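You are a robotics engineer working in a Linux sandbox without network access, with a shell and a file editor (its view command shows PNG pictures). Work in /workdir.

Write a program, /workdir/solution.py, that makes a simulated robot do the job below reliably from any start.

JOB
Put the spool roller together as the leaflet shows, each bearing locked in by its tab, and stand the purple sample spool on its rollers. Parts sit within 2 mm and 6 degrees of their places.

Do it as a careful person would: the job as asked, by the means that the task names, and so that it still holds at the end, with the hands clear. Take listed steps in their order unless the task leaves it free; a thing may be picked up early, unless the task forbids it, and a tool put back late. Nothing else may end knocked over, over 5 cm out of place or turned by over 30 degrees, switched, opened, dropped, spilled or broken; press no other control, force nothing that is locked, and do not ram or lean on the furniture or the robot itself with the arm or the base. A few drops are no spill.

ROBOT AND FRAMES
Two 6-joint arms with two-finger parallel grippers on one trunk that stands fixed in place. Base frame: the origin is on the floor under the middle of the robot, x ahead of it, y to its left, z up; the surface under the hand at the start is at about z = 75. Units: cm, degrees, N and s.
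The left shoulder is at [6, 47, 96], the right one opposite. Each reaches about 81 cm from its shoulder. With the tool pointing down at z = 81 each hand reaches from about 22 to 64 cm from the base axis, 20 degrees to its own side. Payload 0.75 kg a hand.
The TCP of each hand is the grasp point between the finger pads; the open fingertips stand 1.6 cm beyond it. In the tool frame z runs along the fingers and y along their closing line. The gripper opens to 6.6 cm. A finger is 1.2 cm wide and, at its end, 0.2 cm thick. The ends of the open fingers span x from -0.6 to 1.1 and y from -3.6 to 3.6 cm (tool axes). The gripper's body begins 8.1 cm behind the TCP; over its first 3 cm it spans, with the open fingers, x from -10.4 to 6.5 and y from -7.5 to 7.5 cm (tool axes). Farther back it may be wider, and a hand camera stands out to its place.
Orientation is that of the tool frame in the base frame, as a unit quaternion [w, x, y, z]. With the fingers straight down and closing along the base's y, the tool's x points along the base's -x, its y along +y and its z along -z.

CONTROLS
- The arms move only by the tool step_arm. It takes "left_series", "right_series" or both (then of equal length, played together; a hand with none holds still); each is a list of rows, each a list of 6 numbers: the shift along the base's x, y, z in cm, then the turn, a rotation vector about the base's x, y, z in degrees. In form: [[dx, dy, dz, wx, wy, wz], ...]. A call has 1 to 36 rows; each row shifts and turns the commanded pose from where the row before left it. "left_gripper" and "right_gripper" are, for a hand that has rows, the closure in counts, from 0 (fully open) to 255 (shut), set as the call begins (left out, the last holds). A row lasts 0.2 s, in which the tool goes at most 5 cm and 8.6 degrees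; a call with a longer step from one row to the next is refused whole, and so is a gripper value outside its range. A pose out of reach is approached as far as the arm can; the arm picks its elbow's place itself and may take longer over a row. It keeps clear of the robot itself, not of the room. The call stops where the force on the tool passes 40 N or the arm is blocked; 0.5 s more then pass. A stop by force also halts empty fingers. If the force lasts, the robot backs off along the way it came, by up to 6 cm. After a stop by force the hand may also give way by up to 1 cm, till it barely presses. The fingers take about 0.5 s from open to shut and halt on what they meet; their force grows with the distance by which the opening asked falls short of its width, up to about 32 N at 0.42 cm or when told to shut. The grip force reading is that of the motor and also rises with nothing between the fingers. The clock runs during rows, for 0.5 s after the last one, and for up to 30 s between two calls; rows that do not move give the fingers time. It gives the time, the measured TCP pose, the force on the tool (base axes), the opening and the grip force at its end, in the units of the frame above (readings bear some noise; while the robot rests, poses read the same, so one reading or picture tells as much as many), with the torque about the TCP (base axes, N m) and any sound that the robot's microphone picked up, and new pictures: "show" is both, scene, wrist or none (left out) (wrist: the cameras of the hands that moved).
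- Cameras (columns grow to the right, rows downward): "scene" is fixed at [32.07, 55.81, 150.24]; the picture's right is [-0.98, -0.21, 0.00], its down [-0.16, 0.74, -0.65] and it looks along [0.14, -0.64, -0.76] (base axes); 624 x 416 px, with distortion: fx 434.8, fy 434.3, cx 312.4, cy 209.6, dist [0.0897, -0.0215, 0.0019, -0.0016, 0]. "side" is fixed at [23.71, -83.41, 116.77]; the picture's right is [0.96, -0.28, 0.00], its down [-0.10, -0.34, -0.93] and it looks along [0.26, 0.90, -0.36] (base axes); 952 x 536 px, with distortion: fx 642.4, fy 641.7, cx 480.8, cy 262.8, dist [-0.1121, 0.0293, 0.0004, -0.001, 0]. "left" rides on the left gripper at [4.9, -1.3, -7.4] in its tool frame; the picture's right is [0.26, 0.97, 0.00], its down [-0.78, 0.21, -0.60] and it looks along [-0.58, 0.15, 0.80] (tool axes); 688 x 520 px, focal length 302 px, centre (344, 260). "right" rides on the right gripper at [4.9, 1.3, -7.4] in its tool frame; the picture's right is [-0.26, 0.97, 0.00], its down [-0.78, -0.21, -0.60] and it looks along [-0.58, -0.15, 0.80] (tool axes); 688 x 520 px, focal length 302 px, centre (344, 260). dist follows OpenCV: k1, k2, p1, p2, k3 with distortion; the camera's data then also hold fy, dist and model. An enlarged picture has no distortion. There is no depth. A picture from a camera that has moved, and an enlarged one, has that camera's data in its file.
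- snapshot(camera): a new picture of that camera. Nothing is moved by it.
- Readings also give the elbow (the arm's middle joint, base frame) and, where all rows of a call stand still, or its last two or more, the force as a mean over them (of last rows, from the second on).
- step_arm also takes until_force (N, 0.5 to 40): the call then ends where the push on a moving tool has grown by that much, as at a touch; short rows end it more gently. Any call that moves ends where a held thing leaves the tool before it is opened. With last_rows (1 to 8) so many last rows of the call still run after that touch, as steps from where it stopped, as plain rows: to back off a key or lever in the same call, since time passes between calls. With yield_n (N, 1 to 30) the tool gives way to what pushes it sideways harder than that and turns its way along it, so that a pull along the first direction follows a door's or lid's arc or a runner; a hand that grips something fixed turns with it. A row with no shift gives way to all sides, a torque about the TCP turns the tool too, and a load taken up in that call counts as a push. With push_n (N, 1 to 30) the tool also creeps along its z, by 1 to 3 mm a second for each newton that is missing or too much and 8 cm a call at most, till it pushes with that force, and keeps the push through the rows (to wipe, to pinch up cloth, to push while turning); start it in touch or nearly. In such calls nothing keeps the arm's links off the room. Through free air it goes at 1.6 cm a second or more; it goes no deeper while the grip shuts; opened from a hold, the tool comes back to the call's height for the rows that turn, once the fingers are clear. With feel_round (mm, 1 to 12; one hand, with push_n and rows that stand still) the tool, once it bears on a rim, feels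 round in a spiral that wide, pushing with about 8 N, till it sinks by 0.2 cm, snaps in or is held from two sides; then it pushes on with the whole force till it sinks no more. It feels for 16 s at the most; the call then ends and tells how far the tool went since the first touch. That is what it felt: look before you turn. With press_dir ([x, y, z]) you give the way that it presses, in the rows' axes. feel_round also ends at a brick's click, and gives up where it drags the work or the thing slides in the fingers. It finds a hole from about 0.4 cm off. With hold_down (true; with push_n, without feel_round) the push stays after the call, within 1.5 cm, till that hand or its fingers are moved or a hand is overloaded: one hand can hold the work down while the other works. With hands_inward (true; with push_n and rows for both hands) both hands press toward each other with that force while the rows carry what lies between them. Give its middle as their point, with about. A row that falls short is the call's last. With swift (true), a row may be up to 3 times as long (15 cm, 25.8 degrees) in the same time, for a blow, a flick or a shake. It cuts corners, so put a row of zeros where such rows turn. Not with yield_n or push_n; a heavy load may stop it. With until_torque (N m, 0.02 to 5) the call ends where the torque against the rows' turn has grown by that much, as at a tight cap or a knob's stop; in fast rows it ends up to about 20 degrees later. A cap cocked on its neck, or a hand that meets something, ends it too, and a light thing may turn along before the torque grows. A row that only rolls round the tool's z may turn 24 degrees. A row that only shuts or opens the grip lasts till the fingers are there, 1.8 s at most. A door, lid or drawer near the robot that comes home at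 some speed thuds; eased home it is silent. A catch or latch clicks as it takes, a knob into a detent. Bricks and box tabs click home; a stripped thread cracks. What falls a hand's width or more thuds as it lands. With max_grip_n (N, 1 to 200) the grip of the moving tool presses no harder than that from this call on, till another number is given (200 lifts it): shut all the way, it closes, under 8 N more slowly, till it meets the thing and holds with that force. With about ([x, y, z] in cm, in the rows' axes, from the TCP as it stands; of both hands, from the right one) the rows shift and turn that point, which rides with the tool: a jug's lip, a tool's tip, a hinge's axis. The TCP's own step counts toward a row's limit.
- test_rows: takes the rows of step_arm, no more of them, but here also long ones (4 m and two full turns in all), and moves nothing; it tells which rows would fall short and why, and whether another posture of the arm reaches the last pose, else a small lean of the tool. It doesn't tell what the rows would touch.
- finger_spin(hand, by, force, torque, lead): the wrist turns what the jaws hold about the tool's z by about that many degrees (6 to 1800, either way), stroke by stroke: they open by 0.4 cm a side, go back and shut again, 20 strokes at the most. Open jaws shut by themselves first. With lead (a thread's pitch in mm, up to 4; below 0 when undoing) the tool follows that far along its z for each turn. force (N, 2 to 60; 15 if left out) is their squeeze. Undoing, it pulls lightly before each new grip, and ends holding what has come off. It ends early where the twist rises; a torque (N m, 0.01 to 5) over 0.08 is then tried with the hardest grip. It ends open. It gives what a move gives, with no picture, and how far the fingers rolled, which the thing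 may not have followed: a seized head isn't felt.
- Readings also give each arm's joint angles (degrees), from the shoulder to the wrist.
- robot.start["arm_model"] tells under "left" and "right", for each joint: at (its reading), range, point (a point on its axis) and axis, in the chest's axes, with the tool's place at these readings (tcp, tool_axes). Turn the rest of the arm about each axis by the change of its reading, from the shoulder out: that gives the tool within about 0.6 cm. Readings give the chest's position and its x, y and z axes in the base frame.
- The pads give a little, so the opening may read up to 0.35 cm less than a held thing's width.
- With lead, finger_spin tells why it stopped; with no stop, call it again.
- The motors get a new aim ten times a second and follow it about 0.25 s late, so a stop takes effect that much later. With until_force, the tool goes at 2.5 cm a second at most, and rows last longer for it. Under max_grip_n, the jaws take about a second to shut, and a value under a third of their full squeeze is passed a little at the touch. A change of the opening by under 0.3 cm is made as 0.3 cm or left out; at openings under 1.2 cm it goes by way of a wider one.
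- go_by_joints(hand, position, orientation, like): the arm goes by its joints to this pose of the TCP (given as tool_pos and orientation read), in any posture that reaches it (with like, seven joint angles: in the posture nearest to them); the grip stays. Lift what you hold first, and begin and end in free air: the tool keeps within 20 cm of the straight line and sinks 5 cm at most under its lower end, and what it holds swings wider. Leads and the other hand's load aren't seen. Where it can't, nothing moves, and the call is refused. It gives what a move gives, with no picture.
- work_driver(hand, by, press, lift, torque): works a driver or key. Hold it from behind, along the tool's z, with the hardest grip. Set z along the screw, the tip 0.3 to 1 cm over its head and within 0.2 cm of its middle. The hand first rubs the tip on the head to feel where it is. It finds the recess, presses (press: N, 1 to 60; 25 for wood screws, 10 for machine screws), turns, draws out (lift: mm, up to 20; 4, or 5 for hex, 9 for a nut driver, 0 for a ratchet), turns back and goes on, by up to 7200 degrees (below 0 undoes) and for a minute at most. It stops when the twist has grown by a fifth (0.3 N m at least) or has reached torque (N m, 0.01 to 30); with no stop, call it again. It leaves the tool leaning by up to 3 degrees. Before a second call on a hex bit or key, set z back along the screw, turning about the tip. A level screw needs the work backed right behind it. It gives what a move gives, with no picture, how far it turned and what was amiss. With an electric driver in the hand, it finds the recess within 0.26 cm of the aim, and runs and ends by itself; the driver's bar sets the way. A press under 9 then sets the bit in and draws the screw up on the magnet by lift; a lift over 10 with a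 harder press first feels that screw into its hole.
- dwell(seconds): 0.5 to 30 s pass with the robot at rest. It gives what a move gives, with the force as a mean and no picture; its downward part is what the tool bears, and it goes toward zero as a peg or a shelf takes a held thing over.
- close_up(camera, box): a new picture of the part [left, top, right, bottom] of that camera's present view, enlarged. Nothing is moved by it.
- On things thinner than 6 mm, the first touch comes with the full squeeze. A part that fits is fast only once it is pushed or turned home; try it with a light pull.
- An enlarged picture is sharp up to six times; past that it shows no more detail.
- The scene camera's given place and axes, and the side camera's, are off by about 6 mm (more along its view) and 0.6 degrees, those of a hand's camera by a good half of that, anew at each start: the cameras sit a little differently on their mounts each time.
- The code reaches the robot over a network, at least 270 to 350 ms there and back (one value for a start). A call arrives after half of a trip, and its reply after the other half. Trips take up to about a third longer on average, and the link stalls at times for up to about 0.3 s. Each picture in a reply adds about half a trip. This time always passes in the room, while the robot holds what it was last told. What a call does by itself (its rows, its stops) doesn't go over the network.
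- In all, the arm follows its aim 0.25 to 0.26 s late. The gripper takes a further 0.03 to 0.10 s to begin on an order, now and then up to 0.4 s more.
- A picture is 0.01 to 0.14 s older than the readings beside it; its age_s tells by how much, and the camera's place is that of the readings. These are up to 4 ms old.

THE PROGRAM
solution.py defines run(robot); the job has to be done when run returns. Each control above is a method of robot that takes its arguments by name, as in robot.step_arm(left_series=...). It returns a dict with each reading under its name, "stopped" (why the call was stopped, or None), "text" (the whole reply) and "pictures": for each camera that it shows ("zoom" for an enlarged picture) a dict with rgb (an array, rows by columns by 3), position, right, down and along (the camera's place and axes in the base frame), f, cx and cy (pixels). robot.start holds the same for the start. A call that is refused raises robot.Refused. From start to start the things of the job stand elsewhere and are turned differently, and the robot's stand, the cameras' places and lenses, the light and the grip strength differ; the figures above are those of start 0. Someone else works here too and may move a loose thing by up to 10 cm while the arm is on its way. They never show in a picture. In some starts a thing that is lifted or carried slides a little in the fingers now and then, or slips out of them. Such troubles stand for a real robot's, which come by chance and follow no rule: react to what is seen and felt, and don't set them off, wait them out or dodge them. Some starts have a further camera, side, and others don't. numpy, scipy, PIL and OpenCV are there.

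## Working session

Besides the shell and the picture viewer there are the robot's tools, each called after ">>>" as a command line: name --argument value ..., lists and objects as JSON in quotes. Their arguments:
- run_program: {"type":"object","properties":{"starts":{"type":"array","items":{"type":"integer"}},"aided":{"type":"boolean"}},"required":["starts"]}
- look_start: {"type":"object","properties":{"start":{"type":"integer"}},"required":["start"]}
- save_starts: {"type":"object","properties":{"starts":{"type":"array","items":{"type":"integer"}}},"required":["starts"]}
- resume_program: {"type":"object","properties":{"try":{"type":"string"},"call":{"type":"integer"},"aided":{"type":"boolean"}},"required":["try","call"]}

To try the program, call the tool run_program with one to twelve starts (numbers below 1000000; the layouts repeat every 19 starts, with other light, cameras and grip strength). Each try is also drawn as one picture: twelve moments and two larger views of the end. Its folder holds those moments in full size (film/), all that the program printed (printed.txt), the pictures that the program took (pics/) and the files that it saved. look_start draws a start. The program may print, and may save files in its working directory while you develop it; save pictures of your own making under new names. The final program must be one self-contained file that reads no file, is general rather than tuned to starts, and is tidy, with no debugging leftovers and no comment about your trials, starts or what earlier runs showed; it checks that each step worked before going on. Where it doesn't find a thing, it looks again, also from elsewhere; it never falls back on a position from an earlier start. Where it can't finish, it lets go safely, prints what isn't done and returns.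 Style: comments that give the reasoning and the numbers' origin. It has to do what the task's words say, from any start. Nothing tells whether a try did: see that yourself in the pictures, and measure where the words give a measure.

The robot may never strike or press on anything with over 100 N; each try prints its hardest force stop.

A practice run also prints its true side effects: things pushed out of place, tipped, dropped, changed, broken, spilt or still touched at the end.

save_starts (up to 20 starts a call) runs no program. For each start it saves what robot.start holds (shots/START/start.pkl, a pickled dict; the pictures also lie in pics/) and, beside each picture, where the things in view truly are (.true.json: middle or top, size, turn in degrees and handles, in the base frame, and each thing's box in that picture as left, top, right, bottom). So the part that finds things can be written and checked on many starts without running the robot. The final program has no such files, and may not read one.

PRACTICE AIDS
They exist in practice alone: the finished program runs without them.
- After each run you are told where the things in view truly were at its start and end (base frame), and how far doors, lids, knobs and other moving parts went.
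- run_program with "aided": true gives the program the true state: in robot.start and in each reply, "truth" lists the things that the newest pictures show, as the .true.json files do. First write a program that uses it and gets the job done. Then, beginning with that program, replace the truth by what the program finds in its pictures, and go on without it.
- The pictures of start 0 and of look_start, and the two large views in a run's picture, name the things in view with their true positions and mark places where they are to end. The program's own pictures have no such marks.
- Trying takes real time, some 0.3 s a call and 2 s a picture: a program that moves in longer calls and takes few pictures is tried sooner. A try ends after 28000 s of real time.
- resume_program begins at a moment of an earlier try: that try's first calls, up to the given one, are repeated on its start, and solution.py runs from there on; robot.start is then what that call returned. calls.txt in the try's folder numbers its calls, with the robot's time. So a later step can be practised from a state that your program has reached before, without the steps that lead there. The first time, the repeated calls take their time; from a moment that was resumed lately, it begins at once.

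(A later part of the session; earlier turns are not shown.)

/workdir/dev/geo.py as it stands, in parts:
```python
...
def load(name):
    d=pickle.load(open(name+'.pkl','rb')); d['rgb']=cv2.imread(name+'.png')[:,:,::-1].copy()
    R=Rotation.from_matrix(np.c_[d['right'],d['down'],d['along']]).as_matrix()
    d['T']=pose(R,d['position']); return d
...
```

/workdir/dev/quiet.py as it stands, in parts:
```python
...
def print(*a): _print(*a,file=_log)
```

```bash
cd /workdir/dev; cat src/40_vision.py src/50_kinds.py src/60_calib.py src/70_cell.py
```

```text
def camera_pose(raw):
    return pose(rotvec(np.array([raw['right'], raw['down'], raw['along']], float).T), raw['position'])


class Picture:
    """A hand camera's picture, with the camera's true pose and the fingers in front of it."""

    def __init__(self, raw, camera, fingers):
        self.rgb, self.f, self.centre = raw['rgb'], raw['f'], np.array([raw['cx'], raw['cy']])
        self.camera, self.fingers = camera, fingers
        self.size = np.array(self.rgb.shape[1::-1])
        # The root evens out the contrast of edges on dark and on bright things.
        self.image = np.sqrt(self.rgb.astype(np.float32) + 4)

    def project(self, points):
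        p = carry(inv(self.camera), points)
        return p[..., :2] / np.maximum(p[..., 2:], 0.1) * self.f + self.centre

    def rays(self, pixels):
        flat = (np.asarray(pixels) - self.centre) / self.f
        return np.concatenate([flat, np.ones(flat.shape[:-1] + (1,))], -1) @ self.camera[:3, :3].T

    def on_level(self, pixels, z):
        rays = self.rays(pixels)
        return self.camera[:3, 3] + rays * (z - self.camera[2, 3]) / np.minimum(rays[..., 2:], -1e-3)

    def scale(self, point):
        """Pixels a centimetre at that place."""
        return self.f / max(1.0, (point - self.camera[:3, 3]) @ self.camera[:3, 2])

    def hidden(self, points, others):
        hidden = np.zeros(len(points), bool)
        for shape, T in others:
            back = inv(T)
            hidden |= shape.hides(carry(back, self.camera[:3, 3]), carry(back, points))
        return hidden

    def outline(self, shape, T, others=()):
        """The edge points in view, their pixels and the edges' normals in the picture."""
        points, tangents, outward = shape.edges(carry(inv(T), self.camera[:3, 3]))
        outside, ahead, points = (carry(T, p) for p in (points + 0.03 * outward, points + 1e-3 * tangents, points))
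        pixels = self.project(points)
        along = self.project(ahead) - pixels
        # An edge that points at the camera has no direction to speak of.
        seen = np.linalg.norm(along, axis=1) > 0.25e-3 * self.scale(carry(T, shape.centre))
        seen &= (pixels > 3).all(1) & (pixels < self.size - 4).all(1)
        seen[seen] = ~self.hidden(outside[seen], [(shape, T), *others])
        return points[seen], pixels[seen], unit(along[seen])[:, ::-1] * [-1, 1]

    def steps(self, pixels, normals, reach):
        """Places and strengths of the colour steps along each normal, within reach pixels."""
        offsets = np.arange(-reach, reach + 1.0)
        lines = pixels[:, None] + offsets[:, None] * normals[:, None] - 0.5
        along = (normals[:, ::-1] * [1, -1])[:, None]
        profile = sum(cv2.remap(self.image, (lines + k * along).astype(np.float32), None, cv2.INTER_LINEAR,
                                borderMode=cv2.BORDER_REPLICATE) for k in (-1.7, 0, 1.7)) / 3
        slope = np.linalg.norm(gaussian_filter1d(profile, 1.0, axis=1, order=1, mode='nearest'), axis=2)
        left, middle, right = slope[:, :-2], slope[:, 1:-1], slope[:, 2:]
        exact = 0.5 * (left - right) / np.minimum(left - 2 * middle + right, -1e-6)
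        peak = (middle > left) & (middle >= right) & (middle > 0.07)
        return offsets[1:-1] + np.clip(exact, -0.5, 0.5), np.minimum(middle, 0.8) * peak

    def fit(self, shape, T, cov, others=(), start=None, reach=10.0):
        """Lay the shape's edges on the picture's, with T and cov as what is known beforehand.

        Gives the pose, what the picture tells of it (an information matrix) and the share of
        the edge points that lie on an edge.
        """
        known, prior = T, np.linalg.inv(cov)
        T = T if start is None else start
        info, share = np.zeros((6, 6)), 0.0
        for width in np.geomspace(reach, 1.2, 2 + round(2.5 * math.log(reach))):
            points, pixels, normals = self.outline(shape, T, others)
            if len(points) < 12:
                return T, np.zeros((6, 6)), 0.0
            p = carry(inv(self.camera), points)
            pull = np.c_[normals, -(normals * p[:, :2]).sum(1) / p[:, 2]] * self.f / p[:, 2:]
            pull = pull @ self.camera[:3, :3].T
            J = np.c_[pull, np.cross(points - T[:3, 3], pull) * RAD]
            places, strengths = self.steps(pixels, normals, int(2.5 * width) + 3)
            off, step, rows = apart(T, known), np.zeros(6), np.arange(len(J))
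            for _ in range(5):
                weights = strengths * np.exp(-0.5 * ((places - (J @ step)[:, None]) / width) ** 2)
                best = weights.argmax(1)
                weight, place = weights[rows, best] / width ** 2, places[rows, best]
                info = J.T @ (J * weight[:, None])
                step = np.linalg.solve(info + prior, J.T @ (weight * place) - prior @ off)
            T = nudge(T, step)
            share = np.mean((np.abs(place - J @ step) < 1.5) & (strengths[rows, best] > 0.1))
        return T, info, share

    def search(self, kind, poses, reach, others=(), keep=4):
        """The best few of these poses, each shifted by up to reach cm to where edges and colour agree."""
        shape = kind.shape
        scale = self.scale(carry(poses[0], shape.centre))
        shrink = min(1.0, kind.detail / scale)
        small = cv2.resize(self.image, None, fx=shrink, fy=shrink, interpolation=cv2.INTER_AREA)
        dx, dy = (cv2.Sobel(small, cv2.CV_32F, a, 1 - a) / 8 for a in (1, 0))
        maps = []
        for turn in np.arange(8) * np.pi / 8:
            across = np.linalg.norm(dx * math.cos(turn) + dy * math.sin(turn), axis=2)
            along = np.linalg.norm(dx * math.sin(turn) - dy * math.cos(turn), axis=2)
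            edge = np.clip((across - 1.2 * along) / 0.35, 0, 1)
            maps.append(cv2.blur(cv2.dilate(edge, np.ones((3, 3))), (3, 3)) - 0.5 * cv2.blur(edge, (15, 15)))
        maps.append(cv2.resize(self.colour(kind), small.shape[1::-1], interpolation=cv2.INTER_AREA))
        r = math.ceil(reach * scale * shrink)
        maps = np.pad(np.array(maps, np.float32), ((0, 0), (r, r), (r, r)))
        windows = np.lib.stride_tricks.sliding_window_view(maps, (2 * r + 1, 2 * r + 1), axis=(1, 2))
        limit = np.array(small.shape[1::-1]) - 1
        found = []
        for T in poses:
            _, pixels, normals = self.outline(shape, T, others)
            inside = carry(T, kind.filling)
            inside = self.project(inside[~self.hidden(inside, others)] if others else inside)
            if len(pixels) < 12 or len(inside) < 3:
                continue
            some = np.linspace(0, len(pixels) - 1, min(len(pixels), 120)).astype(int)
            ways = np.round(np.arctan2(normals[some, 1], normals[some, 0]) / (np.pi / 8)).astype(int) % 8
            (x, y), (u, v) = (np.clip(p * shrink, 0, limit).astype(int).T for p in (pixels[some], inside))
            score = windows[ways, y, x].mean(0) + kind.colour_weight * windows[8, v, u].mean(0)
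            shift = (np.array(np.unravel_index(score.argmax(), score.shape)[::-1]) - r) / shrink
            middle = carry(T, shape.centre)
            found.append((score.max(), shifted(T, self.on_level(self.project(middle) + shift, middle[2]) - middle)))
        return [T for _, T in sorted(found, key=lambda f: -f[0])[:keep]]

    def colour(self, kind):
        """Where the picture has the colour of this kind of part, from 0 to 1."""
        if kind.hues:
            hsv = cv2.cvtColor(cv2.blur(self.rgb, (3, 3)), cv2.COLOR_RGB2HSV_FULL)
            hue = (hsv[..., 0] * (360 / 256) + 20) % 360 - 20
            low, high = kind.hues
            return ((hue > low) & (hue < high) & (hsv[..., 1] > 110) & (hsv[..., 2] > 20)).astype(np.float32)
        smooth = cv2.blur(self.rgb, (5, 5)).astype(np.float32) + 12
        blue = smooth[..., 2] / smooth[..., 1]
        return np.clip((blue - np.median(blue)) / 0.08, 0, 1)


def blurred(info, cov):
    """What is left of an information matrix once an error of covariance cov is added."""
    return info - info @ np.linalg.solve(info + np.linalg.inv(cov), info)


class Kind:
    """A kind of part: its shape, its colour and the ways in which it can rest on a floor."""

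    def __init__(self, name, shape, rests, hues=None, detail=12.0):
        self.name, self.shape, self.hues, self.detail = name, shape, hues, detail
        self.colour_weight = 0.7 if hues else 0.3
        grid = np.random.default_rng(0).uniform(shape.low, shape.high, (600, 3))
        self.filling = grid[shape.distance(grid) < 0][:50]
        self.rests = []
        for turn, period in rests:
            points = carry(pose(turn), shape.skin)
            self.rests.append((pose(turn, -np.r_[(rot(turn) @ shape.centre)[:2], points[:, 2].min()]), period))

    def poses(self, place, step=12):
        return [pose((0, 0, yaw), place) @ rest for rest, period in self.rests for yaw in np.arange(0, period, step)]


FRAME = Kind('frame', frame_shape(), [((0, 0, 0), 360), ((90, 0, 0), 360), ((-90, 0, 0), 360)], (4, 32), 7)
ROLLER = Kind('roller', roller_shape(), [((0, 0, 0), 180)], detail=9)
BEARING = Kind('bearing', bearing_shape(), [((0, 0, 0), 180), ((90, 0, 0), 1)], detail=18)
TAB = Kind('tab', tab_shape(), [((0, 0, 0), 180), ((79.3, 0, 0), 360), ((180, 0, 0), 180)], (205, 245))
GUIDE = Kind('guide', guide_shape(), [((0, 0, 0), 180), ((0, 90, 0), 360), ((84, 0, 0), 360)], (100, 155))
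SPOOL = Kind('spool', spool_shape(), [((0, 0, 0), 180), ((90, 0, 0), 1)], (255, 305), 5)
BASE = Kind('base', base_shape(), [((0, 0, 0), 360)], detail=6)
FRAME_HOLDER = holder_shape(5.25, 0.6, 0.3, 0.8)
TRAY = tray_shape()
# What is fixed on a tray: (shape, x, y), from the holder of its frame, with y toward the tray's middle.
FIXTURES = [(FRAME_HOLDER, 0, 0), (TRAY, 0, 13.02), (rails_shape(0.85, 1.25, 3.5, 0.25), 6.2, 9.02)]
FIXTURES += [(holder_shape(0.8, 0.37, 0.3, 0.35), x, 6.02) for x in (0, -5)]
FIXTURES += [(holder_shape(1.53, 0.18, 0.3, 0.8), x, 10.82) for x in (0, -5.5)]
GUIDE_HOLDER = (holder_shape(0.57, 0.68, 0.28, 0.67), 0, 21.02)
SPOOL_RAILS = (rails_shape(2.35, 2.85, 3.0, 0.5), 0, 21.82)


class Thing:
    """A part whose pose T is known with covariance cov."""

    def __init__(self, kind, T, cov):
        self.kind, self.shape, self.T, self.cov = kind, kind.shape, T, cov

    @property
    def centre(self):
        return carry(self.T, self.shape.centre)


ERROR_SIGMAS = np.array([1.5, 1, 1, 2.5, 2.5, 2, 0.6, 0.6, 1.0, 0.4, 0.4, 0.4, 0.25, 0.25, 0.3, 0.4, 0.4, 0.4])


def swing(axes, points, place):
    """The nudges, as columns, that a degree about each of these axes gives to a thing at place."""
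    return np.vstack([np.cross(axes, place - points).T * RAD, np.transpose(axes)])


class Calibration:
    """Finds both arms' errors from many views of things that stand still (least squares)."""

    def __init__(self, arms):
        self.arms = arms
        self.marks, self.views = [], []

    def add_mark(self, T, floor):
        """A thing that stands upright on a floor of known height."""
        yaw = math.atan2(T[1, 0], T[0, 0]) / RAD
        level = pose((0, 0, yaw), (*T[:2, 3], floor))
        self.marks.append([level, level])
        return len(self.marks) - 1

    def add_view(self, arm, mark, camera, T, info, slack):
        """Note a fit; mark None stands for the arm's own fingers, which belong at its tool."""
        back = np.kron(np.eye(2), camera[:3, :3])
        self.views.append((arm, arm.q.copy(), mark, inv(camera) @ T, back.T @ blurred(info, slack) @ back))

    def solve(self):
        """Gives each view's misfit, in deviations."""
        sigmas = np.r_[ERROR_SIGMAS, ERROR_SIGMAS, [9, 9, 0.03, 0.4, 0.4, 20] * len(self.marks)]
        for _ in range(4):
            off = np.concatenate([arm.errors for arm in self.arms] + [apart(*mark) for mark in self.marks])
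            A, b, misfits = np.diag(sigmas ** -2.0), -off / sigmas ** 2, []
            for arm, q, mark, seen, info in self.views:
                tool, axes, points = arm.links(q + arm.errors[:6])
                tool = arm.foot @ tool
                camera = tool @ arm.mount
                T, J = camera @ seen, np.zeros((6, len(sigmas)))
                mine = J[:, 18 * self.arms.index(arm):]
                mine[:3, 12:15] = tool[:3, :3]
                mine[:, 15:18] = swing(tool[:3, :3].T, camera[:3, 3], T[:3, 3])
                if mark is not None:
                    mine[:, :6] = swing(axes, points, T[:3, 3])
                    mine[:3, 6:9] = np.eye(3)
                    mine[:, 9:12] = swing(np.eye(3), arm.shoulder, T[:3, 3])
                    J[:, 36 + 6 * mark:42 + 6 * mark] = -np.eye(6)
                miss = apart(T, tool if mark is None else self.marks[mark][0])
                turn = np.kron(np.eye(2), camera[:3, :3])
                weight = turn @ info @ turn.T
                misfits.append(math.sqrt(max(0, miss @ weight @ miss) / 6))
                weight = weight / (1 + (misfits[-1] / 2) ** 2)
                A += J.T @ weight @ J
                b -= J.T @ weight @ miss
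            step = np.linalg.solve(A, b)
            for i, arm in enumerate(self.arms):
                arm.set_errors(arm.errors + step[18 * i:18 * i + 18])
            for mark, move in zip(self.marks, step[36:].reshape(-1, 6)):
                mark[0] = nudge(mark[0], move)
        return np.array(misfits)


PAD_X = 0.35
STAND = Shape(4.0)
STAND.box(0, 12.5, -60, 60, 70, 92)
STAND.done()


class Failed(Exception):
    """A step did not work."""


def grasp_pose(point, closing, ahead, depth):
    """The tool's pose with a point between its pads, depth behind the fingertips."""
    R = np.array([np.cross(closing, ahead), closing, ahead], float).T
    return pose(R, point - R @ (PAD_X, 0, 1.6 - depth))


def back_off(T, by):
    return T @ pose(at=(0, 0, -by))


class Cell:
    """Both arms and what is known of the bench: moving, looking, gripping."""

    def __init__(self, robot):
        self.arms = [Arm(robot, 'left'), Arm(robot, 'right')]
        self.things, self.fixtures = [], []

    def bodies(self, *without):
        skip = [*without] + [arm.held for arm in self.arms]
        return [(t.shape, t.T) for t in self.things if t not in skip] + self.fixtures

    def view_pose(self, arm, target, yaw, pitch, distance):
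        """A tool pose from which target shows just above the gap between the fingertips."""
        R = rot((0, 0, yaw)) @ rot((0, -pitch, 0)) @ DOWN
        eye = arm.mount[:3, 3]
        return pose(R, target - R @ (eye + unit(np.array([PAD_X, 0, 6.0]) - eye) * distance))

    def travel(self, arm, goal, speed=3.0, **options):
        """Go up, across by the joints and down to goal, no higher than clearance needs."""
        start, others = arm.tool, self.bodies() + [(STAND, np.eye(4))]
        gap = max(arm.gap, options.get('gap', 0))
        for level in [0] + list(min(start[2, 3], goal[2, 3]) + np.array([2, 4, 7, 10, 14, 19, 25])):
            high_start, high_goal = (shifted(T, UP * max(0, level - T[2, 3])) for T in (start, goal))
            a, b = arm.joints_for(high_start), arm.joints_for(high_goal)
            n = math.ceil(max(np.abs(b - a).max() / 8, norm(high_goal[:3, 3] - high_start[:3, 3]) / 2, 1))
            across = [a + (b - a) * (i + 1) / n for i in range(n)]
            if all(clearance(arm.body(arm.tool_at(q), gap), others, 1.5) >= min(1.5, 0.7 * (n - i), 0.7 * (i + 1))
                   for i, q in enumerate(across[:-1])):
                break
        up = arm.line(high_start) if high_start[2, 3] > start[2, 3] else []
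        down = arm.line(goal, high_goal) if high_goal[2, 3] > goal[2, 3] else []
        arm.follow(up + across + down, speed=speed, rest=3, **options)

    def park(self, arm):
        self.travel(arm, pose(DOWN, (30, 40 * arm.side, 104)), 4.0)

    def blockers(self, arm, picture, *without):
        load = [(arm.held.shape, arm.tool @ arm.hold)] if arm.held and arm.held not in without else []
        return picture.fingers + load + self.bodies(*without)

    def look(self, arm, thing, drift=(0.1, 0.1, 0.03, 0.5, 0.5, 1.0), picture=None):
        """Refine a thing's pose from where the arm is; gives the share of its edges that were seen."""
        picture = picture or arm.picture(thing.centre, thing.shape.radius + 0.6)
        cov = thing.cov + spread(drift)
        others = self.blockers(arm, picture, thing)
        reach = np.clip(math.sqrt(cov[0, 0] + cov[1, 1]) * picture.scale(thing.centre), 4, 14)
        T, info, share = picture.fit(thing.shape, thing.T, cov, others, reach=reach)
        if share > 0.6:
            thing.T, thing.cov = T, np.linalg.inv(np.linalg.inv(cov) + info)
        return share
```

```bash
cd /workdir/dev; cat dev.py e6.py dbg.py quiet.py t6.py; ls /workdir
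```

```text
# ---- dev helpers
class Proxy:
    def __init__(s,robot): s.r=robot; s.start=robot.start; s.Refused=robot.Refused; s.n=0
    def __getattr__(s,k):
        f=getattr(s.r,k)
        def g(**a):
            s.n+=1; return f(**a)
        return g
KINDS={k.name:k for k in (FRAME,ROLLER,BEARING,TAB,GUIDE,SPOOL,BASE)}
MOVES=[]
_play=Arm.play
def play(self,aims,gap=None,**o):
    q0=self.q.copy(); a0=self.aim.copy()
    try: _play(self,aims,gap,**o)
    finally: MOVES.append((self.name,a0,np.array(aims),q0,self.q.copy(),self.reply['t'],self.force))
Arm.play=play
NP=[0]
def keep(name,pic,items=(),others=()):
    NP[0]+=1; n=f'p{NP[0]:03d}_{name}'
    cv2.imwrite(n+'.jpg',draw(pic,items,others),[1,90]); return n
def savepic(name,pic,**extra):
    cv2.imwrite(name+'.png',pic.rgb[:,:,::-1]); pickle.dump(dict(f=pic.f,cx=pic.centre[0],cy=pic.centre[1],camera=pic.camera,fingers=[T for _,T in pic.fingers],**extra),open(name+'.pkl','wb'))
def checkpoint(cell,name,**extra):
    pickle.dump(dict(n=cell.arms[0].robot.n,arms=[dict(errors=a.errors,aim=a.aim,sag=a.sag,drawn=a.drawn_mount,held=cell.things.index(a.held) if a.held else None,hold=getattr(a,'hold',None)) for a in cell.arms],
        things=[(t.kind.name,t.T,t.cov) for t in cell.things],trays=cell.trays,extra=extra),open(f'cp_{name}.pkl','wb'))
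    pickle.dump(MOVES,open('moves.pkl','wb')); print('CHECKPOINT',name,'call',cell.arms[0].robot.n)
def restore(robot,path):
    d=pickle.load(open(path,'rb')); robot.n=d['n']
    pics={a:dict(right=(1,0,0),down=(0,1,0),along=(0,0,1),position=(0,0,0)) for a in('left','right')}
    robot.start=dict(robot.start,pictures=pics); cell=Cell(robot)
    cell.things=[Thing(KINDS[k],T,c) for k,T,c in d['things']]; set_trays(cell,d['trays'])
    for a,s in zip(cell.arms,d['arms']):
        a.drawn_mount=s['drawn']; a.set_errors(s['errors']); a.aim=s['aim']; a.sag=s['sag']; a.hold=s['hold']; a.held=None if s['held'] is None else cell.things[s['held']]
    return cell,d['extra']
def set_trays(cell,trays):
    cell.trays=trays; cell.fixtures=[(s,W@pose(at=(x*side,y,0))) for W,side in zip(trays,(1,-1)) for s,x,y in FIXTURES+[GUIDE_HOLDER if side>0 else SPOOL_RAILS]]
def from_truth(t):
    n=t['name']; c=np.array(t['centre'],float); y=t['yaw']
    if n=='side frame': return FRAME,pose((0,0,y-90),(*c[:2],75.4))@pose(at=(0,-.67,0))
    if n=='roller base': return BASE,pose((0,0,y+90),(*c[:2],75))
    if n=='roller': return ROLLER,pose((0,0,y+90),c)
    if n=='small bearing': return BEARING,pose((0,0,y+90),c)
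    if n=='sample spool': return SPOOL,pose((0,0,y+90),c)
    if n=='filament guide': return GUIDE,pose((0,0,y+90),(*c[:2],75.4))
    if n=='locking tab': return TAB,pose((0,0,y+90),(*c[:2],75.4))
def calibrate(cell,truth):
    arms=cell.arms; cal=Calibration(arms)
    for arm in arms: arm.take_aim()
    for arm in arms: cell.park(arm)
    fr=sorted([t for t in truth if t['name']=='side frame'],key=lambda t:-t['centre'][1]); trays=[]
    for arm,t in zip(arms,fr):
        s=arm.side; W=from_truth(t)[1]; mark=None; n=0
        out=math.atan2(*(W[:2,3]-arm.shoulder[:2])[::-1])/RAD
        for dy,pitch,dist in ((0,10,24),(-50,0,19),(-100,20,26),(-75,-15,22),(-30,35,24),(20,-10,30),(70,5,22),(120,-10,20)):
            for k in (0,8,16,24,-8,-16,-24):
                T=cell.view_pose(arm,carry(W,FRAME.shape.centre),out+s*dy,pitch+k,dist)
                if arm.room(T)>2 and T[2,3]>(84 if s>0 else 86): break
            else: continue
            arm.follow([arm.joints_for(T)],speed=4,rest=3)
            pic=arm.picture(carry(W,FRAME.shape.centre),8 if n<2 else 6.3)
            S=pic.search(FRAME,[nudge(W,np.array([0,0,0,0,0,y])) for y in ((-8,-4,0,4,8) if n<2 else (0,))],3.5 if n<2 else 1.5,keep=1)[0]
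            for reach in (10,5):
                S,info,share=pic.fit(FRAME.shape,S,spread([1,1,1,4,4,4]),pic.fingers+[(FRAME_HOLDER,S)],reach=reach)
            if mark is None: mark=cal.add_mark(S,TRAY_FLOOR)
            cal.add_view(arm,mark,pic.camera,S,info,spread([.015,.015,.015,.08,.08,.08])); mis=cal.solve(); W=cal.marks[mark][0]; n+=1
        for gap in (3.0,6.6):
            arm.grip(gap); pic=arm.picture(carry(arm.tool,(0.3,0,0.6)),max(2.4,gap/2*.75+1))
            T,info,share=pic.fit(fingertips_shape(arm.gap),arm.tool,spread([.15,.15,.15,.4,.4,.4]),reach=12)
            print('fingers',round(share,2),apart(T,arm.tool))
            if share>.8: cal.add_view(arm,None,pic.camera,T,info,spread([.01,.01,.03,.4,.4,.4])); mis=cal.solve()
        print(mis,arm.errors); cell.park(arm)
    set_trays(cell,[m[0] for m in cal.marks])
    for t in truth:
        r=from_truth(t)
        if r: cell.things.append(Thing(r[0],r[1],spread([.5,.5,.05,1,1,3])))
    # carry each arm's drift from the truth over to the things on its side
    for th in cell.things:
        k=0 if th.T[1,3]>(fr[0]['centre'][1]+fr[1]['centre'][1])/2-3 else 1
        th.T=cell.trays[k]@inv(from_truth(fr[k])[1])@th.T
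def nearest(cell,kind,side):
    return sorted([t for t in cell.things if t.kind is kind],key=lambda t:-side*t.T[1,3])
def seek(cell,arm,thing,name='seek',reach=1.5):
    pic=arm.picture(thing.centre,thing.shape.radius+reach)
    oth=cell.blockers(arm,pic,thing)
    S=pic.search(thing.kind,[nudge(thing.T,np.array([0,0,0,0,0,y])) for y in (-4,0,4)],reach,oth,keep=1)[0]
    d=apart(S,thing.T); thing.T=S; thing.cov=spread([.15,.15,.05,1,1,3]); sh=cell.look(arm,thing,picture=pic)
    print(name,thing.kind.name,'search',d,'fit',apart(thing.T,S),round(sh,2),keep(name,pic,[(thing.shape,thing.T)],oth))
def relook(cell,arm,thing,name='look',**k):
    T0=thing.T; pic=arm.picture(thing.centre,thing.shape.radius+.6); sh=cell.look(arm,thing,picture=pic,**k)
    print(name,thing.kind.name,apart(thing.T,T0),round(sh,2),'sd',np.sqrt(np.diag(thing.cov)),keep(name,pic,[(thing.shape,thing.T)],cell.blockers(arm,pic,thing)))
def inhand(cell,arm,name='hand',sig=(.15,.04,.15,2,5,2)):
    th=arm.held; T0=arm.tool@arm.hold; pic=arm.picture(carry(T0,th.shape.centre),th.shape.radius+.5); T0=arm.tool@arm.hold
    T,info,sh=pic.fit(th.shape,T0,spread(sig,T0,arm.tool@pose(at=(PAD_X,0,1.3))),pic.fingers,reach=12)
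    H=inv(arm.tool)@T; print(name,apart(H,arm.hold),round(sh,2),keep(name,pic,[(th.shape,T)],pic.fingers)); arm.hold=H; th.T=T
def pick(cell,arm,thing,G,width,slack=1.0,lift=3.0):
    cell.travel(arm,back_off(thing.T@G,7),gap=OPEN); seek(cell,arm,thing); relook(cell,arm,thing)
    T=thing.T@G; print('clear',clearance(arm.body(T,width+slack),cell.bodies()),clearance(arm.body(T,width+.2),cell.bodies()),'room',arm.room(T))
    arm.move(back_off(T,1.8),gap=width+slack); arm.settle(back_off(T,1.8),.08); arm.move(T,speed=1); arm.settle(T,.06)
    e=apart(arm.tool,T); arm.grip(0,4); print('at',e,'shut',apart(arm.tool,T),'gap',arm.gap,arm.reply[arm.name+'_grasp_force'])
    arm.held=thing; arm.hold=inv(G); arm.hold=inv(arm.tool)@thing.T
    arm.move(shifted(arm.tool,UP*lift),speed=.8); inhand(cell,arm)
def witness(cell,arm,point,r=3,name='wit'):
    pic=arm.picture(point,r); return keep(name,pic)
def where(arm,goal): return apart(inv(goal)@arm.tool@arm.hold,np.eye(4))
def release(cell,arm,gap,way=None,by=5):
    th=arm.held; th.T=arm.tool@arm.hold; th.cov=spread([.1,.1,.1,2,2,2]); arm.play([arm.q+arm.droop(arm.q)]*2); arm.grip(gap); arm.held=None
    arm.move(back_off(arm.tool,by) if way is None else shifted(arm.tool,way*by),speed=1.5)
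def run(robot):
    robot=Proxy(robot); cell=Cell(robot); calibrate(cell,robot.start['truth']); checkpoint(cell,'cal')
    base=nearest(cell,BASE,1)[0]
    for arm in cell.arms:
        s=arm.side; other=cell.arms[s>0]
        fr=nearest(cell,FRAME,s)[0]
        cell.travel(arm,cell.view_pose(arm,base.centre,-60*s,5,24)); seek(cell,arm,base,reach=2.5); relook(cell,arm,base)
        cell.travel(other,cell.view_pose(other,base.centre+[0,0,1],60*s,40,40))
        G=grasp_pose(np.array([-.1*s,0,4.4]),np.array([0,s,0]),-UP,0.65)
        pick(cell,arm,fr,G,1.13,1.8)
        def goal(): return base.T@pose((0,0,90-90*s),(0,s*SLOT_Y,.4))
        def tool(up): return shifted(goal(),UP*up)@inv(arm.hold)
        cell.travel(arm,tool(3)); inhand(cell,arm); relook(cell,arm,base); checkpoint(cell,'hover'+arm.name)
        pt=arm.hold[:3,3]
        arm.move(tool(1.3)); arm.settle(tool(1.3),.03,pt); print('over',where(arm,goal())); witness(cell,other,goal()[:3,3]+UP*2,6)
        for up in (.9,.6,.3,0,-.3):
            arm.move(tool(up),speed=.3,rest=1) if up>.5 else arm.press(tool(up),-UP*1,goal()[:3,3]); print(up,where(arm,goal()),arm.force)
        for f in (5,10,20):
            arm.press(arm.tool,-UP*f,goal()[:3,3]); print('F',f,where(arm,goal()),arm.force,arm.reply['text'].count('click'),[k for k in arm.reply if 'sound' in k or 'hear' in k])
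        inhand(cell,arm); witness(cell,other,goal()[:3,3]+UP*2,6)
        release(cell,arm,3.0,UP,6); relook(cell,arm,fr); relook(cell,arm,base); print('seated',apart(inv(goal())@fr.T,np.eye(4)))
        cell.park(other); cell.park(arm); checkpoint(cell,'frame'+arm.name)
import pickle, time
np.set_printoptions(precision=2, suppress=True, linewidth=170)
def draw(pic,items,others=(),im=None,col=(0,255,0)):
    if im is None: im=np.uint8((pic.rgb[:,:,::-1]/255.)**.75*255).copy()
    for shape,T in items:
        P,u,n=pic.outline(shape,T,others)
        for p,m in zip(u-0.5,n):
            t=np.array([m[1],-m[0]])*1.2
            cv2.line(im,tuple(np.int32((p-t)*16)),tuple(np.int32((p+t)*16)),col,1,cv2.LINE_AA,4)
    return im
_log=open('log.txt','a',buffering=1)
_print=print
def print(*a): _print(*a,file=_log)
import pickle,sys,numpy as np
np.set_printoptions(precision=2, suppress=True, linewidth=170)
M=pickle.load(open(sys.argv[1]+'/moves.pkl','rb'))
def droop(q):
    u,f=np.sin(np.radians(q[1]+11.31)),np.sin(np.radians(q[1]+q[2])); return -np.array([0,.9*u+.6*f,.55*f,0,0,0])
for m in M[int(sys.argv[2]):int(sys.argv[3])]:
    n,a0,aims,q0,q1,t,F=m
    print(n[0],len(aims),'daim',np.clip(aims[-1]-a0,-9,9),'dq',np.clip(q1-q0,-9,9),'slack',aims[-1]-q1-droop(q1))
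dev
pics
runs
shots
solution.py
start0
t.py
```

View /workdir/start0/pics/000_scene.png

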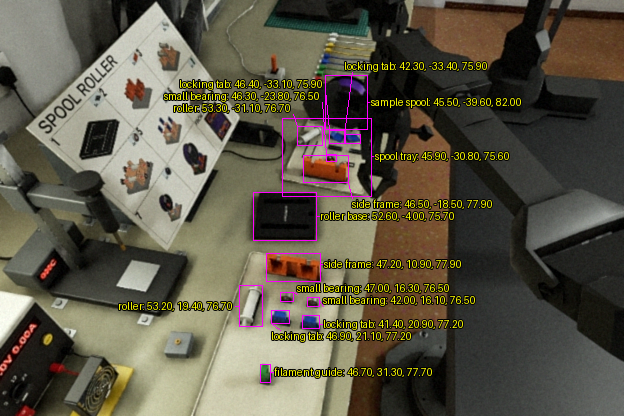

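```bash
cd /workdir; ls runs runs/009_start9 | head -80; cat runs/009_start9/log.txt | head -80; python3 -c "
import pickle
T=pickle.load(open('dev/truth.pkl','rb'))
print(type(T)); 
for t in T[9]: print(t)
"
```

```text
runs:
002_start0
003_start0
004_start1
004_start5
005_start1
005_start5
006_start0
006_start1
006_start8
007_start9
008_start19
008_start20
008_start21
008_start22
008_start23
008_start25
008_start26
008_start27
008_start29
008_start30
008_start31
008_start32
009_start9

runs/009_start9:
calls.txt
cp_cal.pkl
cp_frameleft.pkl
cp_frameright.pkl
cp_hoverleft.pkl
cp_hoverright.pkl
film
film.png
log.txt
moves.pkl
p001_seek.jpg
p002_look.jpg
p003_seek.jpg
p004_look.jpg
p005_hand.jpg
p006_hand.jpg
p007_look.jpg
p008_wit.jpg
p009_hand.jpg
p010_wit.jpg
p011_look.jpg
p012_look.jpg
p013_seek.jpg
p014_look.jpg
p015_seek.jpg
p016_look.jpg
p017_hand.jpg
p018_hand.jpg
p019_look.jpg
p020_wit.jpg
p021_hand.jpg
p022_wit.jpg
p023_look.jpg
p024_look.jpg
pics
printed.txt
solution.py
fingers 0.97 [ 0.04  0.02 -0.06  0.43  0.33  0.3 ]
fingers 0.98 [ 0.01  0.01 -0.04  0.42 -0.15 -0.1 ]
[0.4  0.37 0.52 0.59 1.36 0.75 0.89 0.7  0.79 0.67] [-0.03 -0.55  0.2  -1.79 -1.43 -2.7  -0.    0.   -0.07  0.23  0.18  0.    0.29  0.12 -0.36  0.35 -0.23  0.18]
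fingers 0.97 [ 0.    0.11 -0.03 -0.45  0.3  -0.03]
fingers 0.99 [-0.01  0.06  0.04 -0.16 -0.09  0.27]
[0.4  0.37 0.52 0.59 1.36 0.75 0.89 0.7  0.79 0.67 0.67 0.99 0.96 0.8  0.82 0.97 1.06 1.5  1.11 1.09] [ 0.04 -0.06  0.17  0.99 -0.02  3.06  0.   -0.    0.01  0.   -0.07  0.   -0.27  0.05 -0.04  0.23  0.47  0.11]
CHECKPOINT cal call 46
seek base search [-0.  0.  0.  0.  0.  0.] fit [-0.03  0.01 -0.12  0.2  -0.14  0.1 ] 0.88 p001_seek
look base [ 0.01 -0.01 -0.02 -0.12  0.03 -0.05] 0.9 sd [0.01 0.01 0.02 0.12 0.17 0.06] p002_look
seek frame search [-0. -0.  0.  0.  0.  0.] fit [-0.02 -0.01  0.01 -0.   -0.04  0.03] 0.9 p003_seek
look frame [ 0.    0.01 -0.    0.02 -0.02 -0.02] 0.89 sd [0.01 0.01 0.02 0.12 0.15 0.04] p004_look
clear 0.3588492333333284 0.0979999999999972 room 35.89700091515565
at [ 0.03 -0.03  0.    0.03 -0.1  -0.01] shut [ 0.01 -0.02  0.01  0.03 -0.1  -0.01] gap 1.06 33.3
hand [-0.01  0.01 -0.03 -0.52 -0.13  0.01] 0.94 p005_hand
hand [ 0.02 -0.01 -0.03 -0.03  0.19 -0.02] 0.92 p006_hand
look base [ 0.05  0.   -0.    0.2  -0.17  0.11] 0.91 sd [0.02 0.01 0.02 0.24 0.31 0.14] p007_look
CHECKPOINT hoverleft call 69
over [ 0.02  0.01  1.35  0.02 -0.14 -0.23]
0.9 [ 0.11 -0.14  1.26 -0.33 -0.36 -0.13] [ 0.  -1.2  0.7]
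0.6 [ 0.07 -0.06  1.03 -0.21 -0.13  0.1 ] [-0.4  1.8  7.4]
0.3 [ 0.07 -0.06  1.03 -0.21 -0.13  0.1 ] [-1.9  4.3  8.4]
0 [ 0.08 -0.08  1.02 -0.32 -0.13  0.09] [-1.5  3.4 14.2]
-0.3 [-0.09 -0.2   0.3  -0.44  0.   -0.04] [-0.1  0.9  3.5]
F 5 [ 0.01 -0.15  0.13 -0.66  0.13  0.3 ] [ 2.2 -2.6 10. ] 0 []
F 10 [ 0.02 -0.17  0.13 -0.78  0.13  0.41] [ 1.  -0.5 16.1] 0 []
F 20 [ 0.03 -0.16  0.13 -0.78  0.13  0.41] [ 0.1 -0.3 23.4] 0 []
hand [ 0.02  0.02 -0.02 -0.26  0.23  0.2 ] 0.94 p009_hand
look frame [-0.04 -0.03 -0.    0.69  0.09  0.  ] 0.94 sd [0.01 0.01 0.02 0.12 0.13 0.04] p011_look
look base [ 0.04 -0.16  0.    0.05  0.13  0.17] 0.95 sd [0.01 0.01 0.01 0.22 0.22 0.08] p012_look
seated [-0.07 -0.02  0.14  0.17  0.24  0.02]
CHECKPOINT frameleft call 96
seek base search [-1.96 -0.34  0.    0.    0.    0.  ] fit [ 0.52  0.17 -0.02 -0.35  0.54 -0.08] 0.91 p013_seek
look base [-0.    0.   -0.01  0.04 -0.1  -0.03] 0.93 sd [0.01 0.01 0.02 0.27 0.24 0.06] p014_look
seek frame search [-0.04 -0.14  0.    0.    0.    0.  ] fit [0.08 0.11 0.   0.31 0.06 0.  ] 0.93 p015_seek
look frame [ 0.    0.01  0.   -0.01  0.01  0.  ] 0.94 sd [0.01 0.01 0.02 0.11 0.14 0.04] p016_look
clear 0.35884923333332863 0.09799999999999764 room 31.609544615772997
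at [ 0.01 -0.05  0.04 -0.11  0.09 -0.1 ] shut [ 0.05 -0.07  0.03 -0.23 -0.02  0.01] gap 1.06 33.2
hand [-0.06 -0.02 -0.02 -0.44 -0.03  0.05] 0.95 p017_hand
hand [ 0.    0.   -0.01 -0.01  0.05 -0.01] 0.96 p018_hand
look base [ 0.01 -0.01 -0.02  0.28 -0.03 -0.04] 1.0 sd [0.03 0.01 0.02 0.36 0.41 0.16] p019_look
CHECKPOINT hoverright call 113
over [ 0.08 -0.04  1.13 -0.05 -0.09  0.21]
0.9 [ 0.02 -0.1   1.09 -0.16  0.03  0.21] [-1.7 -2.4  2.8]
0.6 [-0.14 -0.05  0.99 -0.27  0.26  0.08] [-0.9 -1.3  6.5]
0.3 [ 0.02 -0.02  0.29  0.07 -0.08  0.19] [0.1 0.2 0.5]
0 [-0.02 -0.01  0.17  0.07  0.03  0.19] [0.  0.2 3.9]
-0.3 [-0.04 -0.02  0.16  0.07  0.03  0.19] [-0.4 -2.   5.4]
F 5 [-0.07 -0.02  0.12 -0.05  0.03  0.07] [-0.7 -1.6 10.4] 0 []
F 10 [-0.09 -0.02  0.12 -0.04  0.15  0.07] [ 1.2  0.  16.8] 0 []
F 20 [-0.11 -0.02  0.11 -0.04  0.15  0.07] [-1.4 -3.8 24.4] 0 []
hand [ 0.02 -0.06 -0.    0.76  0.2  -0.02] 0.98 p021_hand
look frame [-0.06  0.06  0.04  0.62  0.14 -0.04] 0.91 sd [0.01 0.01 0.02 0.12 0.14 0.04] p023_look
look base [ 0.04  0.01  0.01  0.04  0.09 -0.02] 0.93 sd [0.02 0.01 0.02 0.31 0.29 0.11] p024_look
seated [ 0.02 -0.05  0.15  0.17 -0.13  0.09]
CHECKPOINT frameright call 140
<class 'dict'>
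{'name': 'roller base', 'centre': [35.3, -0.3, 75.7], 'size': [13.0, 13.2, 1.4], 'yaw': -85.0, 'tilt': 0, 'foot_top_z': [75.0, 76.4], 'box': [119, 0, 279, 161]}
{'name': 'side frame', 'centre': [32.7, 12.9, 77.9], 'size': [2.5, 10.4, 5.0], 'yaw': 88.0, 'tilt': 0, 'foot_top_z': [75.4, 80.4], 'box': [321, 20, 373, 154]}
{'name': 'roller', 'centre': [39.1, 21.0, 76.7], 'size': [8.3, 2.6, 2.6], 'yaw': -92.0, 'tilt': 0, 'foot_top_z': [75.4, 77.9], 'box': [369, 151, 439, 185]}
{'name': 'small bearing', 'centre': [27.8, 18.4, 76.5], 'size': [0.7, 2.2, 2.2], 'yaw': -92.0, 'tilt': 1, 'foot_top_z': [75.4, 77.6], 'box': [407, 28, 424, 59]}
{'name': 'locking tab', 'centre': [27.5, 23.2, 77.2], 'size': [1.2, 3.0, 3.6], 'yaw': -92.0, 'tilt': 0, 'foot_top_z': [75.4, 79.0], 'box': [456, 31, 487, 72]}
{'name': 'small bearing', 'centre': [32.8, 18.2, 76.5], 'size': [0.7, 2.2, 2.2], 'yaw': -92.0, 'tilt': 1, 'foot_top_z': [75.4, 77.6], 'box': [390, 90, 404, 115]}
{'name': 'locking tab', 'centre': [33.0, 23.0, 77.2], 'size': [1.2, 3.0, 3.6], 'yaw': -92.0, 'tilt': 0, 'foot_top_z': [75.4, 79.0], 'box': [433, 97, 458, 133]}
{'name': 'side frame', 'centre': [32.0, -15.2, 77.9], 'size': [2.5, 10.4, 5.0], 'yaw': -91.0, 'tilt': 0, 'foot_top_z': [75.4, 80.4], 'box': [0, 0, 67, 88]}
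{'name': 'roller', 'centre': [38.1, -23.7, 76.7], 'size': [8.3, 2.6, 2.6], 'yaw': -91.0, 'tilt': 0, 'foot_top_z': [75.4, 77.9], 'box': [0, 73, 6, 88]}
{'name': 'small bearing', 'centre': [26.9, -20.4, 76.5], 'size': [0.7, 2.2, 2.2], 'yaw': -91.0, 'tilt': 1, 'foot_top_z': [75.4, 77.6]}
{'name': 'locking tab', 'centre': [26.3, -25.2, 77.2], 'size': [1.2, 3.0, 3.6], 'yaw': -91.0, 'tilt': 0, 'foot_top_z': [75.4, 79.0]}
{'name': 'small bearing', 'centre': [31.9, -20.5, 76.5], 'size': [0.7, 2.2, 2.2], 'yaw': -91.0, 'tilt': 1, 'foot_top_z': [75.4, 77.6]}
{'name': 'locking tab', 'centre': [31.8, -25.3, 77.2], 'size': [1.2, 3.0, 3.6], 'yaw': -91.0, 'tilt': 0, 'foot_top_z': [75.4, 79.0]}
{'name': 'filament guide', 'centre': [33.3, 33.2, 77.7], 'size': [2.0, 1.0, 4.6], 'yaw': -92.0, 'tilt': 0, 'foot_top_z': [75.4, 80.0], 'box': [519, 130, 553, 153]}
{'name': 'sample spool', 'centre': [31.7, -36.3, 82.0], 'size': [5.0, 13.2, 13.2], 'yaw': -91.0, 'tilt': 1, 'foot_top_z': [75.3, 88.7]}
{'name': 'spool tray', 'centre': [31.8, -27.5, 75.6], 'size': [33.0, 20.0, 1.3], 'yaw': -91.0, 'tilt': 0, 'foot_top_z': [75.0, 76.3], 'box': [0, 0, 114, 135]}
```

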